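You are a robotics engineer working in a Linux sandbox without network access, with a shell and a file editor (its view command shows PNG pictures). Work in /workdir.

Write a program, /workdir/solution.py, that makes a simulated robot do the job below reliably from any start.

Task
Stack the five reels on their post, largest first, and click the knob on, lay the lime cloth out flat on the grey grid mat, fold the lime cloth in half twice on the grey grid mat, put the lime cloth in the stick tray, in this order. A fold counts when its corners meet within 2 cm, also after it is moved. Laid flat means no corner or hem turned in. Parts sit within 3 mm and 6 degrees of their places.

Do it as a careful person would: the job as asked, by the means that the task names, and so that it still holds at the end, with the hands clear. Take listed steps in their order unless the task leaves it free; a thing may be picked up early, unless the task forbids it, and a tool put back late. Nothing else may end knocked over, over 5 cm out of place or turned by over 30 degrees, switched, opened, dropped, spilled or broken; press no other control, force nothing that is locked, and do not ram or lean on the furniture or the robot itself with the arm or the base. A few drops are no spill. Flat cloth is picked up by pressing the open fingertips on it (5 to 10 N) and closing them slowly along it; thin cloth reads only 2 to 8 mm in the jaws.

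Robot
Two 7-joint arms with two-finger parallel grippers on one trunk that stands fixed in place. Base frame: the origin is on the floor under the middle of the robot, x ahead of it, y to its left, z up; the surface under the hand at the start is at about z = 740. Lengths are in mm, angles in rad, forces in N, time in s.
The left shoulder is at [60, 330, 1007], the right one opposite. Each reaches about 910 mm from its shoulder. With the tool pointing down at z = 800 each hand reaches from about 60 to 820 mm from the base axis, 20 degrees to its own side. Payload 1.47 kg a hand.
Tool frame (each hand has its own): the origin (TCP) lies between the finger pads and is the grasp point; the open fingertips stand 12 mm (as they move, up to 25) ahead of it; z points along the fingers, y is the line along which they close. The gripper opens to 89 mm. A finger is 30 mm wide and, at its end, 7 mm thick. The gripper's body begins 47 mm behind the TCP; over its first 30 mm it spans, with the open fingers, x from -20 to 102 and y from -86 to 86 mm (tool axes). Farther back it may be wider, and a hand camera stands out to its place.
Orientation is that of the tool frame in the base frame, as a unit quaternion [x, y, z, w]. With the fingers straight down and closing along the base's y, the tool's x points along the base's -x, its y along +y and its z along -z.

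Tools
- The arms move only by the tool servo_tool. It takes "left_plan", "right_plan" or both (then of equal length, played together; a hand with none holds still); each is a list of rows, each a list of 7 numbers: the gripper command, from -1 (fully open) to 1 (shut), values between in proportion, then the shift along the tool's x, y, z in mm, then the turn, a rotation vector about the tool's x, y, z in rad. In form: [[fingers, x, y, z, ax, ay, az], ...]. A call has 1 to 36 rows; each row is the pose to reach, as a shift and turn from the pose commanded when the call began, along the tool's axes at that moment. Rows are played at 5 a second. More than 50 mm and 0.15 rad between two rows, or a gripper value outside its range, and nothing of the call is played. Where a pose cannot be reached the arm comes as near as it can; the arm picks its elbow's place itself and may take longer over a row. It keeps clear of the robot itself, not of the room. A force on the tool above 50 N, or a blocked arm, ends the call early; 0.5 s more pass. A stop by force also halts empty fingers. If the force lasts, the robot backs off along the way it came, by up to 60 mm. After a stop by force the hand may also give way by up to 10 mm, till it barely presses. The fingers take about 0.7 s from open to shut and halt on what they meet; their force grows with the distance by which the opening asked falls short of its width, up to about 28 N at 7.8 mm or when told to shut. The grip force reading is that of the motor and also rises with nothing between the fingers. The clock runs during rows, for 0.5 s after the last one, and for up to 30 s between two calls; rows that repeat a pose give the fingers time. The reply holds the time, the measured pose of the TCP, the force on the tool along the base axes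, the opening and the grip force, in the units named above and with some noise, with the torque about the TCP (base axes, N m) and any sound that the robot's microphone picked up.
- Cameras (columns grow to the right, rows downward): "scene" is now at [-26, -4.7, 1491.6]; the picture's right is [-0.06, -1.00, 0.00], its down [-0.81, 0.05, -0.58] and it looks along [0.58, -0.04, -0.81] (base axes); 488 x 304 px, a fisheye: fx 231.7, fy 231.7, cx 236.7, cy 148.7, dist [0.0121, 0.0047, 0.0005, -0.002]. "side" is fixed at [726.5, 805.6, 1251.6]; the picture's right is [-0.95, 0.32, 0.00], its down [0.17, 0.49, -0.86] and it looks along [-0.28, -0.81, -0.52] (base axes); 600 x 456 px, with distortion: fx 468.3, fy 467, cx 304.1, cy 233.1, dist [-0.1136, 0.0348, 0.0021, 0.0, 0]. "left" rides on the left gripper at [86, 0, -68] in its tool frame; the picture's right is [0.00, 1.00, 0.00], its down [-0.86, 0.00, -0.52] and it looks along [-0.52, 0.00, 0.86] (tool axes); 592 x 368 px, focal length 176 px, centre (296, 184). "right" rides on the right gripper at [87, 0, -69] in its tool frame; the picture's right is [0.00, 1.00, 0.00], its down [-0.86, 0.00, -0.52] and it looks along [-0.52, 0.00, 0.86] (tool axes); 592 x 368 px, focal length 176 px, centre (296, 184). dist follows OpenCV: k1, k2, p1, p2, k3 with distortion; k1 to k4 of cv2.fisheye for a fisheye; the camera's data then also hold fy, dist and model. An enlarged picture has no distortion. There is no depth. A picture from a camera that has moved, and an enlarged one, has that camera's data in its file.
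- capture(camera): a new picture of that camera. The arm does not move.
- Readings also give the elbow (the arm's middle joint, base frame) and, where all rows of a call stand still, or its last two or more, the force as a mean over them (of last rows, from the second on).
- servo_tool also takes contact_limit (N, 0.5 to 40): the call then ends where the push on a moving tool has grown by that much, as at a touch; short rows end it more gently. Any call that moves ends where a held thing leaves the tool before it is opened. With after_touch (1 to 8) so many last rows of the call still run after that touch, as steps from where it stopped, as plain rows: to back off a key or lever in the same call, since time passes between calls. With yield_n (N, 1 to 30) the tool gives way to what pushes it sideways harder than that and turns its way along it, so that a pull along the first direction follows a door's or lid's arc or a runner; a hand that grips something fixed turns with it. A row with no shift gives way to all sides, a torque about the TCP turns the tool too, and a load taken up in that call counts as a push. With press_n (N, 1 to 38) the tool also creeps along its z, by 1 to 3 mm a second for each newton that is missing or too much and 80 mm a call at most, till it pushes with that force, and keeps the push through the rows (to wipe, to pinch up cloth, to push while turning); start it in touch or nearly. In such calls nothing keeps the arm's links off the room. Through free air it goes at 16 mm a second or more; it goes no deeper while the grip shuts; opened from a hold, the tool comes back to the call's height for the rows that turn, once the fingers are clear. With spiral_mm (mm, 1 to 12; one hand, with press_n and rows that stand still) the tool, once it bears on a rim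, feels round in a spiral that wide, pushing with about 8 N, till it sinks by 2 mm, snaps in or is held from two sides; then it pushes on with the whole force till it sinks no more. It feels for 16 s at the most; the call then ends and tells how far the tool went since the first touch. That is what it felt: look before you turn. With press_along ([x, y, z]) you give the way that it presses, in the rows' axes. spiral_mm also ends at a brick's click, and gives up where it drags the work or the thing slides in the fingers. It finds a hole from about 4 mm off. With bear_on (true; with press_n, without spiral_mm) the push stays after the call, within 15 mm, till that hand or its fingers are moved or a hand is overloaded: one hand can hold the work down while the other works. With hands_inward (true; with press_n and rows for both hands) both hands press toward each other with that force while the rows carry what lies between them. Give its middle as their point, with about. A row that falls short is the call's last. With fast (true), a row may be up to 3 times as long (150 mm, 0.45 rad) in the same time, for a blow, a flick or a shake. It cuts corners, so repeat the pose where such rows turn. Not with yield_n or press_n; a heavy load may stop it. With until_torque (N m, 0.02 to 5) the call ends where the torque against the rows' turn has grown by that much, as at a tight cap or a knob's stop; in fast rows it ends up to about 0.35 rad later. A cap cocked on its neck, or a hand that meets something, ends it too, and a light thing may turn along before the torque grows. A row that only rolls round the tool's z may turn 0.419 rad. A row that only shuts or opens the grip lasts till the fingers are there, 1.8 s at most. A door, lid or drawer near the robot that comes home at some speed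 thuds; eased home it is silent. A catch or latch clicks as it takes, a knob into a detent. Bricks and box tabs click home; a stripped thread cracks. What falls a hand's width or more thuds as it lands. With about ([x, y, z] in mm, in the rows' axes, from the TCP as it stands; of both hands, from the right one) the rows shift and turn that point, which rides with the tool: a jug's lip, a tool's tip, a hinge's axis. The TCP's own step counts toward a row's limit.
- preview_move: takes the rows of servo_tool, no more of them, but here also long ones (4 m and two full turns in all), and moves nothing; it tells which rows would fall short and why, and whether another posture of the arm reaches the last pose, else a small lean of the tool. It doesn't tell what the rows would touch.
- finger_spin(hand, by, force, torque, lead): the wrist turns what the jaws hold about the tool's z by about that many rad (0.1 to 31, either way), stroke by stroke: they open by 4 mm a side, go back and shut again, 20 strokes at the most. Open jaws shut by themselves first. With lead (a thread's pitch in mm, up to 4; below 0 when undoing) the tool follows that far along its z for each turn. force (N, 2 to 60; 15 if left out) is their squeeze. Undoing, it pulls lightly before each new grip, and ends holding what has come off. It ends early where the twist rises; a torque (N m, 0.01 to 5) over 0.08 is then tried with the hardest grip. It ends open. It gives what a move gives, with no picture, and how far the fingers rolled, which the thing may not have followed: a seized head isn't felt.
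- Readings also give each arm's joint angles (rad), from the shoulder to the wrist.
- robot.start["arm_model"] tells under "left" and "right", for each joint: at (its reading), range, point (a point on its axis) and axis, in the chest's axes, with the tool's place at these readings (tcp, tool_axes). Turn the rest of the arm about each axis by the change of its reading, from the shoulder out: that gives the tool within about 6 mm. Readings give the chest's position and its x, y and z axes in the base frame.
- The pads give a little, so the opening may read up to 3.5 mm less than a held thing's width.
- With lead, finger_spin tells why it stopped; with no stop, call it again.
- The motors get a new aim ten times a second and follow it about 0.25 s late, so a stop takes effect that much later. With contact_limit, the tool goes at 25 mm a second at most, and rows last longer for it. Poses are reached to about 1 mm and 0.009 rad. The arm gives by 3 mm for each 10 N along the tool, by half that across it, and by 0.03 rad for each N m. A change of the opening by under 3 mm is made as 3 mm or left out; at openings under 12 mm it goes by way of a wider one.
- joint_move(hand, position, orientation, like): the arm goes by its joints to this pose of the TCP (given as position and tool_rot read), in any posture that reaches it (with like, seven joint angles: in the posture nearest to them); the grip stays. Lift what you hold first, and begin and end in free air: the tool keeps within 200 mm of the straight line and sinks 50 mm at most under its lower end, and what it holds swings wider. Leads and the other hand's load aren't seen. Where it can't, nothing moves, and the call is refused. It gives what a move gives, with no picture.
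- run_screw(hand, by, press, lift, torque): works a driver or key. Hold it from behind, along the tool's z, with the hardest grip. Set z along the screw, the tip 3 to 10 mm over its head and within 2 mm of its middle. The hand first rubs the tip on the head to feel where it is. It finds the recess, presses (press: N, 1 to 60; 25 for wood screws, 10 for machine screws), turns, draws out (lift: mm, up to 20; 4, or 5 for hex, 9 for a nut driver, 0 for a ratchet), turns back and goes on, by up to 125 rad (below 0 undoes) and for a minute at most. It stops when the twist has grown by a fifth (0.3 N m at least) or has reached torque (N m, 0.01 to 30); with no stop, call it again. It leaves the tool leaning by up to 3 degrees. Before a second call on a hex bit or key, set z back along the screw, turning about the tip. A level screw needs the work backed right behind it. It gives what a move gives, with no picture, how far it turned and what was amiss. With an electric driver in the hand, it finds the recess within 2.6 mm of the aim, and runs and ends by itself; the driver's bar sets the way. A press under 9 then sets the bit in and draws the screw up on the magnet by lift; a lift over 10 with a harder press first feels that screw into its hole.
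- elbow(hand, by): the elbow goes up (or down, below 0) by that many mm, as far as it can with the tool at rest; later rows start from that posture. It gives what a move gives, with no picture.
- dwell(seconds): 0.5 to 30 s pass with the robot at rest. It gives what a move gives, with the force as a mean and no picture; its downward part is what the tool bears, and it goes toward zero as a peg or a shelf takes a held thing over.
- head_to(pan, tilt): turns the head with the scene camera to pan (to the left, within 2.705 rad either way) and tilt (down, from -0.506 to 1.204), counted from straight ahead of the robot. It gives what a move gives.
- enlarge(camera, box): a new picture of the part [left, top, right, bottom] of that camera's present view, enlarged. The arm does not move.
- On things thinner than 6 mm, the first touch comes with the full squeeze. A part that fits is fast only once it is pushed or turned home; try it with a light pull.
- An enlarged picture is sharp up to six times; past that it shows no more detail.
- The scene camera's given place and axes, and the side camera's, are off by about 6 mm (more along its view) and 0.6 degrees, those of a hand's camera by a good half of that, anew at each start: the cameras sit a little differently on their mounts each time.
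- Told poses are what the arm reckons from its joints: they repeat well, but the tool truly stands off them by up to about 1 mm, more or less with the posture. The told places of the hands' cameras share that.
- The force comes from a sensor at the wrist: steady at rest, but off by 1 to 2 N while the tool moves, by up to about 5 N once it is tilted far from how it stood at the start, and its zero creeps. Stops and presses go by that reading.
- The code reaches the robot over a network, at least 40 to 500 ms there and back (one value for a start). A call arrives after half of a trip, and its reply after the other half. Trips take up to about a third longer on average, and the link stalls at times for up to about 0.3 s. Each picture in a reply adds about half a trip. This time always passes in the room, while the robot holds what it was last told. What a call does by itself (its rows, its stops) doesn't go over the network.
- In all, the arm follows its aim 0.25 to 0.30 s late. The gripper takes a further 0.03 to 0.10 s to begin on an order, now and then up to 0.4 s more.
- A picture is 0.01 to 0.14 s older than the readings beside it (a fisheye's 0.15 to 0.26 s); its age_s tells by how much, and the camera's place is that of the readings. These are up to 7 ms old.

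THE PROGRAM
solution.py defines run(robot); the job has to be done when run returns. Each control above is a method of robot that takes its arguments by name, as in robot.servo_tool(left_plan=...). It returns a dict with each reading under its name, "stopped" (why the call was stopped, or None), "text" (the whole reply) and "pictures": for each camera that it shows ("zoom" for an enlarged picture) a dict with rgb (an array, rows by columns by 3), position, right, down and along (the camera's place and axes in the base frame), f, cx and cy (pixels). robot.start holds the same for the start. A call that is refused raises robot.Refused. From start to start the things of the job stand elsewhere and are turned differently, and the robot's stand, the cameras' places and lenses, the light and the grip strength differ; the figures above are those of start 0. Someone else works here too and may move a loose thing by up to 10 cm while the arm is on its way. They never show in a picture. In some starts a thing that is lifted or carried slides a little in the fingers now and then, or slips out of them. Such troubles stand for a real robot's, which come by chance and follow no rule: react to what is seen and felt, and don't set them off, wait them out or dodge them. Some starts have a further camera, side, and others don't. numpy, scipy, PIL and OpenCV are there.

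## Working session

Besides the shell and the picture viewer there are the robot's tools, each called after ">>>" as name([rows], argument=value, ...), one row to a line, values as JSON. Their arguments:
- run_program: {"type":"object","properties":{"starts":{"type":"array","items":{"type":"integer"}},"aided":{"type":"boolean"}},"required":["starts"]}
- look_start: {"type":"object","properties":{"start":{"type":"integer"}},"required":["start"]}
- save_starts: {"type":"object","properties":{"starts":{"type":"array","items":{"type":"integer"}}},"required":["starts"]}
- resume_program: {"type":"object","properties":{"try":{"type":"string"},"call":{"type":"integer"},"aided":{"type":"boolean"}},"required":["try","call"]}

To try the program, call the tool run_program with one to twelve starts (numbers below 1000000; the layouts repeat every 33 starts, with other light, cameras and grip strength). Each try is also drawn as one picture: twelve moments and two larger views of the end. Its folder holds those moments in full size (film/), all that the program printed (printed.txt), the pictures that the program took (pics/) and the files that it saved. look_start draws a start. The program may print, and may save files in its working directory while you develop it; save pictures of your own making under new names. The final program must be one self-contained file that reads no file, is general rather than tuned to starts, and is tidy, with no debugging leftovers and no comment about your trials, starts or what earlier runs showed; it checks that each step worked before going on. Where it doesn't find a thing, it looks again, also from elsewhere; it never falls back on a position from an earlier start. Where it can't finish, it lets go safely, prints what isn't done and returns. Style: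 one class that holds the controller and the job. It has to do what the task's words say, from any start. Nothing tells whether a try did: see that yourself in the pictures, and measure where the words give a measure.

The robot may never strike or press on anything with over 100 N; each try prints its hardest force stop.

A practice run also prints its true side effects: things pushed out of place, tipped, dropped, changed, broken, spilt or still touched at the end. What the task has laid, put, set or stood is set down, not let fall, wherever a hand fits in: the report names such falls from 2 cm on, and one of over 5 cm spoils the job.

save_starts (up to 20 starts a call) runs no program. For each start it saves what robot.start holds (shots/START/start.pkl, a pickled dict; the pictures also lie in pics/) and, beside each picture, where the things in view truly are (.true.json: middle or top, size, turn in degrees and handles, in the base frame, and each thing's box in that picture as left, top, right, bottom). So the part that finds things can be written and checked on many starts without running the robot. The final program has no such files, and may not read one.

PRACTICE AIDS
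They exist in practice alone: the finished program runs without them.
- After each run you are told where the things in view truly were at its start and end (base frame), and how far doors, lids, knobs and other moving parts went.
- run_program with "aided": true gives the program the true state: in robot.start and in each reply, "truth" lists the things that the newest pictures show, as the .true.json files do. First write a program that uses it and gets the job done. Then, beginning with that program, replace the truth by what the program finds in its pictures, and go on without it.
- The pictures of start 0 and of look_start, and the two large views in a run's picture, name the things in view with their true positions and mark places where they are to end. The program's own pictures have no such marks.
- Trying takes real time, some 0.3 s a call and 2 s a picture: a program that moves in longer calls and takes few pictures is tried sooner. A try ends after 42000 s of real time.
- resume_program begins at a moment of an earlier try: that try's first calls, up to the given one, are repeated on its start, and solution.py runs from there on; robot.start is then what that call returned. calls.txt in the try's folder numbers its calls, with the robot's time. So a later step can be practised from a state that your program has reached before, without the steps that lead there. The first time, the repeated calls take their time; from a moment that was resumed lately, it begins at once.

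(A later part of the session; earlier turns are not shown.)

View /workdir/pics/m.png

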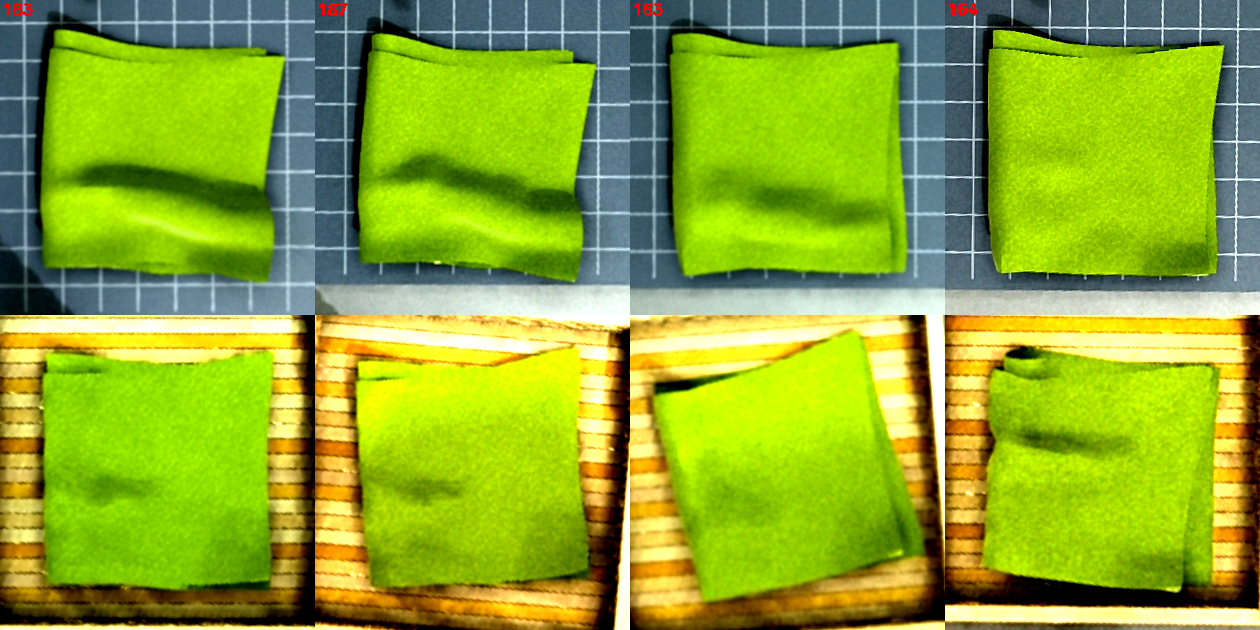

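```bash
cd /workdir && wc -l dev/*.py | tail -20 && cat final.sh mk.sh
```

```text
    27 dev/e8.py
    20 dev/e9.py
     5 dev/ed.py
  1192 dev/final_094.py
  1212 dev/final_095.py
    33 dev/find.py
    16 dev/flat.py
    16 dev/lib.py
    67 dev/log.py
    76 dev/main.py
    15 dev/offline.py
    19 dev/packs.py
    29 dev/rect.py
   100 dev/see.py
    10 dev/seq.py
   218 dev/stack.py
    18 dev/t.py
   294 dev/vis.py
    77 dev/vis_v1.py
  7981 total
cat dev/core.py dev/vis.py dev/ctl.py dev/see.py dev/stack.py dev/cloth.py dev/flat.py dev/main.py | grep -v 'self\.note(' | sed 's/Refused as why:  # dev/Refused:/' > solution.py; python3 -c "import solution"
cat dev/core.py dev/vis.py dev/ctl.py dev/see.py dev/stack.py dev/cloth.py dev/flat.py dev/main.py dev/aid.py dev/log.py dev/$1.py > solution.py; python3 -c "import solution"
```

```bash
cd /workdir && cat dev/flat.py
```

```text
    def spread(self, outline, goal):
        """Presses on two opposite corners of the rumpled cloth and draws them out to where they belong."""
        tips, ways = tips_of(outline)
        quarters, routes = np.arange(4) * np.pi / 2, {}
        first = heading(sum(turn(Z, -quarter) @ (tip - tips.mean(0)) for tip, quarter in zip(tips, quarters)))
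        angles = first + quarters - wrap(4 * first - np.pi) / 5
        pair = min((0, 2), (1, 3), key=lambda pair: norm(tips[pair[0]] - tips[pair[1]]))
        for hand, side, k in zip(HANDS, (1, -1), sorted(pair, key=lambda k: -tips[k][1])):
            start, end = tips[k] - 32 * ways[k], goal + (CLOTH_SIDE / np.sqrt(2) - 34) * along(angles[k])
            swivel = np.clip(wrap(angles[k] - heading(ways[k])), -.6, .6)
            points = [(at(start + share * (end - start), MAT), (share - .5) * swivel) for share in (0, .5, 1)]
            options = [[(point, self.tilted(hand, point, frame(azimuth + angle), DRAG_WIDTH)) for point, angle in points]
                       for azimuth in side * rad([70, 45, 95, 20])]
            routes[hand] = max(options, key=lambda route: min(self.room({hand: route}, DRAG_WIDTH), 3))
        self.drag(routes)
```

```bash
cd /workdir && cat dev/cloth.py dev/main.py
```

```text
    # ---- cloth

    def margin(self, hand, point, axes, width=0.):
        """How much farther the arm could stretch with its fingertips at the point."""
        return ARM_REACH - stretch(hand, point - axes[:, 2] * finger_length(width), axes)

    def tilted(self, hand, point, axes, width=0., least=0.):
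        """The axes, leant toward the shoulder as far as the arm's length asks for."""
        hinge = np.cross(unit(at(point - SHOULDER[hand], 0)), Z)
        leant = [turn(hinge, angle) @ axes for angle in rad(np.arange(least, 51, 2))]
        return next((option for option in leant if self.margin(hand, point, option, width) > 5), leant[-1])

    def room(self, routes, width):
        """The least that is left of reach and of distance to things along these routes."""
        cylinders = self.obstacles()
        return min(min(self.margin(hand, *pose, width), self.clearance(*pose, width, cylinders) - 8)
                   for hand, route in routes.items() for pose in route)

    def room_around(self, centre, half):
        """How far the things on the table stay from a rectangle with these half sides."""
        cylinders = self.obstacles()
        return ((np.abs(cylinders[:, :2] - centre[:2]) - half).max(1) - cylinders[:, 2]).min()

    def hover(self, holds, width):
        """Brings each hand, opened to the width, over its (point, axes) on the cloth."""
        for hand in sorted(holds, key=self.parked.__contains__):
            self.fly(hand, at(holds[hand][0], MAT + 45), holds[hand][1])
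        self.grip(dict.fromkeys(holds, width))

    def press(self, holds, width, force):
        """Presses the fingertips of each hand on the cloth at its (point, axes)."""
        self.move({hand: [(at(point, MAT + 5 + np.abs(axes[2, :2]) @ [15, width / 2 + 7]), axes)]
                   for hand, (point, axes) in holds.items()})
        self.grip(dict.fromkeys(holds, width), 4, press_n=force)

    def let_go(self, width, *hands):
        """Opens the hands to the width and draws them back along their fingers."""
        self.grip(dict.fromkeys(hands, width))
        self.move({hand: [(self.tip(hand) - 60 * self.axes(hand)[:, 2], self.axes(hand))] for hand in hands}, 15)

    def drag(self, routes):
        """Presses the fingertips on the cloth and leads them along the routes."""
        holds = {hand: route[0] for hand, route in routes.items()}
        self.hover(holds, DRAG_WIDTH)
        self.press(holds, DRAG_WIDTH, 3)
        self.move({hand: [(at(point, self.tip(hand)[2]), axes) for point, axes in route[1:]]
                   for hand, route in routes.items()}, 12, press_n=3)
        self.let_go(DRAG_WIDTH, *routes)

    def shift(self, centre, goal, angle):
        """Moves and turns the open cloth with both hands far apart, so that it stays smooth."""
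        options, shares = [], np.linspace(0, 1, 2 + int(abs(angle) / .15))
        for left, right in product(rad(np.arange(60, 181, 20)), rad(np.arange(-150, -29, 20))):
            across, routes = along(left) - along(right), {}
            for hand, side, sign in zip(HANDS, (left, right), (1, -1)):
                points = [at(centre + share * (goal - centre) + 110 * along(side + share * angle), MAT) for share in shares]
                routes[hand] = [(point, self.tilted(hand, point, frame(heading(sign * across) + share * angle), DRAG_WIDTH))
                                for point, share in zip(points, shares)]
            poses = [(hand, *pose) for hand, route in routes.items() for pose in route]
            if norm(across) > 1.2 and all(abs(self.roll(*pose)) < 2.6 for pose in poses):
                tilt = max(np.arccos(-axes[2, 2]) for _, _, axes in poses)
                options.append((10 * min(self.room(routes, DRAG_WIDTH), 5) + 110 * norm(across) - 100 * tilt
                                + 10 * unit(across)[1], routes))
        self.drag(max(options, key=lambda option: option[0])[1])

    def roll(self, hand, point, axes):
        """How far the wrist is rolled out of the arm's plane in this pose."""
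        return wrap(np.arctan2(axes[0, 1], -axes[1, 1]) - heading(point - WRIST * axes[:, 2] - SHOULDER[hand]))

    def lies_still(self, outline):
        """Whether the hands' cameras see the flat cloth nowhere beyond this outline."""
        seen = outline_of(*top_view([self.look(hand, outline.centre, 260) for hand in HANDS], outline.centre, 280))
        ways = circle(1, 8)[1].T
        self.note('say', 'still', seen and ((seen.edge @ ways).max(0) - (outline.edge @ ways).max(0)).round().astype(int))
        return seen is not None and ((seen.edge @ ways).max(0) - (outline.edge @ ways).max(0)).max() < 12

    def pinch(self, holds):
        """Gathers a ridge of flat cloth with each hand at its (point, axes); tells whether all of them got one."""
        self.press(holds, PINCH_WIDTH, 7)
        openings = (*np.linspace(PINCH_WIDTH, 14, 5)[1:], 0, 0)
        self.play({hand: [(self.tcp(hand), self.axes(hand), opening) for opening in openings] for hand in holds}, press_n=7)
        self.grip(dict.fromkeys(holds, 0))
        return all(self.width(hand) > 1 for hand in holds)

    def plan_folds(self, outline):
        """The holds at the middles of the side hems, the routes of the first fold and that of the second."""
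        near_left, near_right, far_right, far_left = corners_of(outline, X)
        ahead = unit(far_left + far_right - near_left - near_right)
        left = np.cross(Z, ahead)
        points = {'left': rim_of(outline, (near_left + far_left) / 2 + 1.5 * ahead, left) - 23 * left,
                  'right': rim_of(outline, (near_right + far_right) / 2 - ahead, -left) + 26 * left}
        grips = {'left': frame(heading(left)), 'right': frame(heading(-left))}
        pitch = next(angle for angle in rad(np.arange(0, 60, 2))
                     if self.margin('left', points['left'], turn(ahead, -angle) @ grips['left'], PINCH_WIDTH) > 5)
        grips['left'] = turn(ahead, -pitch) @ grips['left']
        slack = max(CLOTH_SIDE - 50 - norm(points['left'] - points['right']), 0) * left / 2
        taut = {'left': points['left'] + slack, 'right': points['right'] - slack}
        steps = [(None, 60, 0), (None, 126, 12), (None, 161, 25), (206, 158, 25), (186, 144, 25), (126, 121, 25),
                 (86, 86, 25), (30, 28, 20), (0, 8, 18)]
        options = []
        for back, aside, last_lean in product(range(45, 156, 22), (26, 6, -14, -30), (25, 5)):
            end = ((self.mat - outline.centre) @ ahead - back) * ahead + ((self.mat - outline.centre) @ left + aside) * left
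            routes = {hand: [(at(point if run is None else point + end + run * ahead, MAT + height),
                              turn(left, -rad(lean)) @ grips[hand]) for run, height, lean in steps]
                      for hand, point in taut.items()}
            start, finish = routes['left'][-1][0], routes['right'][-1][0] + (7.5 + 20 * pitch) * left
            swing, tilt = [], 0
            for angle in np.linspace(0, np.pi, 13)[1:]:
                radial = np.cos(angle) * left + np.sin(angle) * ahead
                point = (start + finish) / 2 + np.cos(angle) * (start - finish) / 2 + 105 * np.sin(angle) * ahead
                point[2] = MAT + np.interp(angle, [0, .6, 1.2, 2.2, 2.9, np.pi], [8, 44, 55, 55, 30, 19])
                lean = np.interp(angle, [0, .5, 1, np.pi], [-18, 0, 15, last_lean])
                axes = turn(radial, rad(lean)) @ frame(heading(radial), -pitch * max(0, 1 - angle))
                swing.append((point, self.tilted('left', point, axes, least=np.interp(angle, [.8, 2], [0, 25]))))
                tilt = max(tilt, np.arccos(min(1, axes[:, 2] @ swing[-1][1][:, 2])))
            room = min(self.room(routes, 18), self.room({'left': swing}, 18),
                       self.room_around(outline.centre + end + 90 * ahead, (100, CLOTH_SIDE / 2)))
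            options.append((10 * min(room, 4) - 100 * tilt - .05 * back + .05 * aside + .5 * last_lean, routes, swing))
        _, routes, swing = max(options, key=lambda option: option[0])
        return {hand: (points[hand], grips[hand]) for hand in HANDS}, routes, swing

    def fold(self, outline):
        """Lays the hanging halves down toward the robot, then swings the fold's left end over the hems onto its right end."""
        holds, routes, swing = self.plan_folds(outline)
        self.hover(holds, PINCH_WIDTH)
        if self.lies_still(outline) and self.pinch(holds) and not self.move(routes, 12):
            self.let_go(18, 'right')
            self.park('right')
            self.note('F1')
            self.move({'left': swing}, 12)
            self.let_go(18, 'left')
        else:
            self.withdraw()
        return swing[-1][0] + 50 * Y + 65 * X

    def to_tray(self, outline, depth):
        """Takes the middle of the second fold, this deep and from outside, and draws the pack over the rim into the tray."""
        hand, (tray, yaw) = 'left', self.tray
        corners, entry, tray = corners_of(outline, Y), along(yaw + np.pi / 2), tray + 20 * along(yaw)
        outward = np.cross(unit(corners[3] - corners[2]), Z)
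        edge = rim_of(outline, corners[2:].mean(0) + 25 * np.cross(outward, Z), outward)

        def leaning(point, way, lean, width=0.):
            options = [turn(np.cross(Z, way), lean) @ frame(heading(way) - np.pi / 2, pitch) for pitch in rad(np.arange(0, 37, 3))]
            return next((axes for axes in options if self.margin(hand, point, axes, width) > 10), options[-1])
        lean = rad(45)
        width = (depth + 9) / np.cos(lean)
        axes = leaning(edge, outward, lean, width)
        across = axes[:, 1] * np.sign(axes[:, 1] @ outward)
        low = MAT + .5 + 7 * np.sin(lean) + 15 * axes[2, 0] / np.cos(lean)

        def tip_for(opening):
            gap = max(opening, 4)
            return at(edge + (gap * np.cos(lean) - depth) * outward, low) - across * gap / 2
        self.use(hand)
        self.fly(hand, tip_for(width) + 50 * Z, axes)
        self.grip({hand: width})
        self.go(hand, tip_for(width), axes, 15)
        self.play({hand: [(tip_for(opening) - axes[:, 2] * finger_length(opening), axes, opening)
                          for opening in (*np.linspace(width, 14, int((width - 10) / 3.5)), 7, 0, 0)]})
        tip, before = self.tip(hand), at(tray, MAT) - (TRAY_SIDE / 2 + 35) * entry
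        way = unit(at(before - 25 * entry - tip, 0))
        stops = [(tip + 15 * outward, 14, outward, 30), (tip + 40 * way, 14, way, 30), (before - 35 * entry, 20, way, 30)]
        stops += [(tray + run * entry, height, entry, degrees) for run, height, degrees in
                  ((-150, 40, 35), (-60, 40, 35), (0, 30, 35), (35, 28, 30), (58, 14, 30))]
        route = [(at(point, MAT + height), leaning(at(point, MAT + height), way, rad(degrees)))
                 for point, height, way, degrees in stops]
        if self.width(hand) > 1 and not self.move({hand: route[:3]}, 12):
            self.move({hand: route[3:]}, 12)
        self.let_go(22, hand)

    # ---- the job

    def lay_out(self):
        """Spreads the cloth and squares it to the mat."""
        self.notice(self.survey(), *WORKPLACE)
        goal = max((self.mat + vec(x, y, 0) for x in range(-15, 31, 9) for y in range(18, -31, -6)),
                   key=lambda spot: 3 * min(self.room_around(spot, CLOTH_SIDE / 2), 8) - norm(spot - self.mat - vec(-15, 18, 0)))
        for attempt in range(12):
            self.cloth = self.view_cloth(self.cloth.centre if self.cloth else self.mat)
            self.note('cloth', self.cloth)
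            if not fills_square(self.cloth, CLOTH_SIDE, 11 + 1.5 * attempt) or bluntness(self.cloth) > 7:
                self.spread(self.cloth, goal)
            elif norm(self.cloth.centre - goal) > 12 or abs(yaw_of(self.cloth)) > rad(4):
                self.shift(self.cloth.centre, goal, -yaw_of(self.cloth))
            else:
                return
        raise RuntimeError('the cloth does not come to lie flat')

    def fold_twice(self):
        """Folds the cloth and looks whether a square of half its side has come of it."""
        for _ in range(3):
            self.cloth = self.view_cloth(self.fold(self.cloth), 150)
            self.note('pack', self.cloth)
            if fills_square(self.cloth, CLOTH_SIDE / 2, 34) and self.cloth.area < (CLOTH_SIDE / 2 + 11) ** 2:
                return
            self.lay_out()
        raise RuntimeError('the corners do not meet')

    def put_away(self):
        """Brings the pack into the tray and looks whether it lies there, still folded."""
        self.view_tray()
        for depth in (22, 25, 28):
            self.to_tray(self.cloth, depth)
            self.view_tray()
            tray, yaw = self.tray
            self.cloth = outline_of(*top_view([self.look('left', at(tray, MAT), 220)], at(tray, MAT + 6), 260))
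            self.note('stowed', self.cloth)
            if self.cloth and np.abs((self.cloth.edge - tray) @ turn(Z, yaw))[:, :2].max() < TRAY_SIDE / 2:
                if self.cloth.area > (CLOTH_SIDE / 2 + 5) ** 2:
                    raise RuntimeError('the layers have shifted on the way into the tray')
                return
            self.cloth = self.view_cloth(self.cloth.centre if self.cloth else self.mat, 150)
        raise RuntimeError('the cloth does not go into the tray')

    def withdraw(self):
        """Sets down whatever the hands still hold and takes them clear."""
        for hand in HANDS:
            if self.opening[hand] == 0:
                if self.carried:
                    self.fly(hand, self.carried[0] + 40 * Z, self.carried[1])
                self.go(hand, at(self.tip(hand), TABLE), step=5, contact_limit=4)
                self.let_go(min(self.width(hand) + SPARE, OPEN), hand)
        self.park(*HANDS)

    def run(self):
        """Takes the steps in their order and tells what is left undone."""
        steps = [('find the things', self.take_stock),
                 *(('put the %s on the post' % part.name, partial(self.stack, part)) for part in self.loose),
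                 ('click the knob home', self.click), ('lay the cloth out flat', self.lay_out),
                 ('fold it twice', self.fold_twice), ('put it in the tray', self.put_away)]
        try:
            while steps:
                steps[0][1]()
                del steps[0]
        except Exception as why:
            self.note('error')
            print('Stopped: %s. Not done: %s.' % (why, ', '.join(name for name, _ in steps)))
        try:
            self.withdraw()
        except (RuntimeError, self.robot.Refused) as why:
            print('The hands could not be parked: %s.' % why)


def run(robot):
    Job(robot).run()
```

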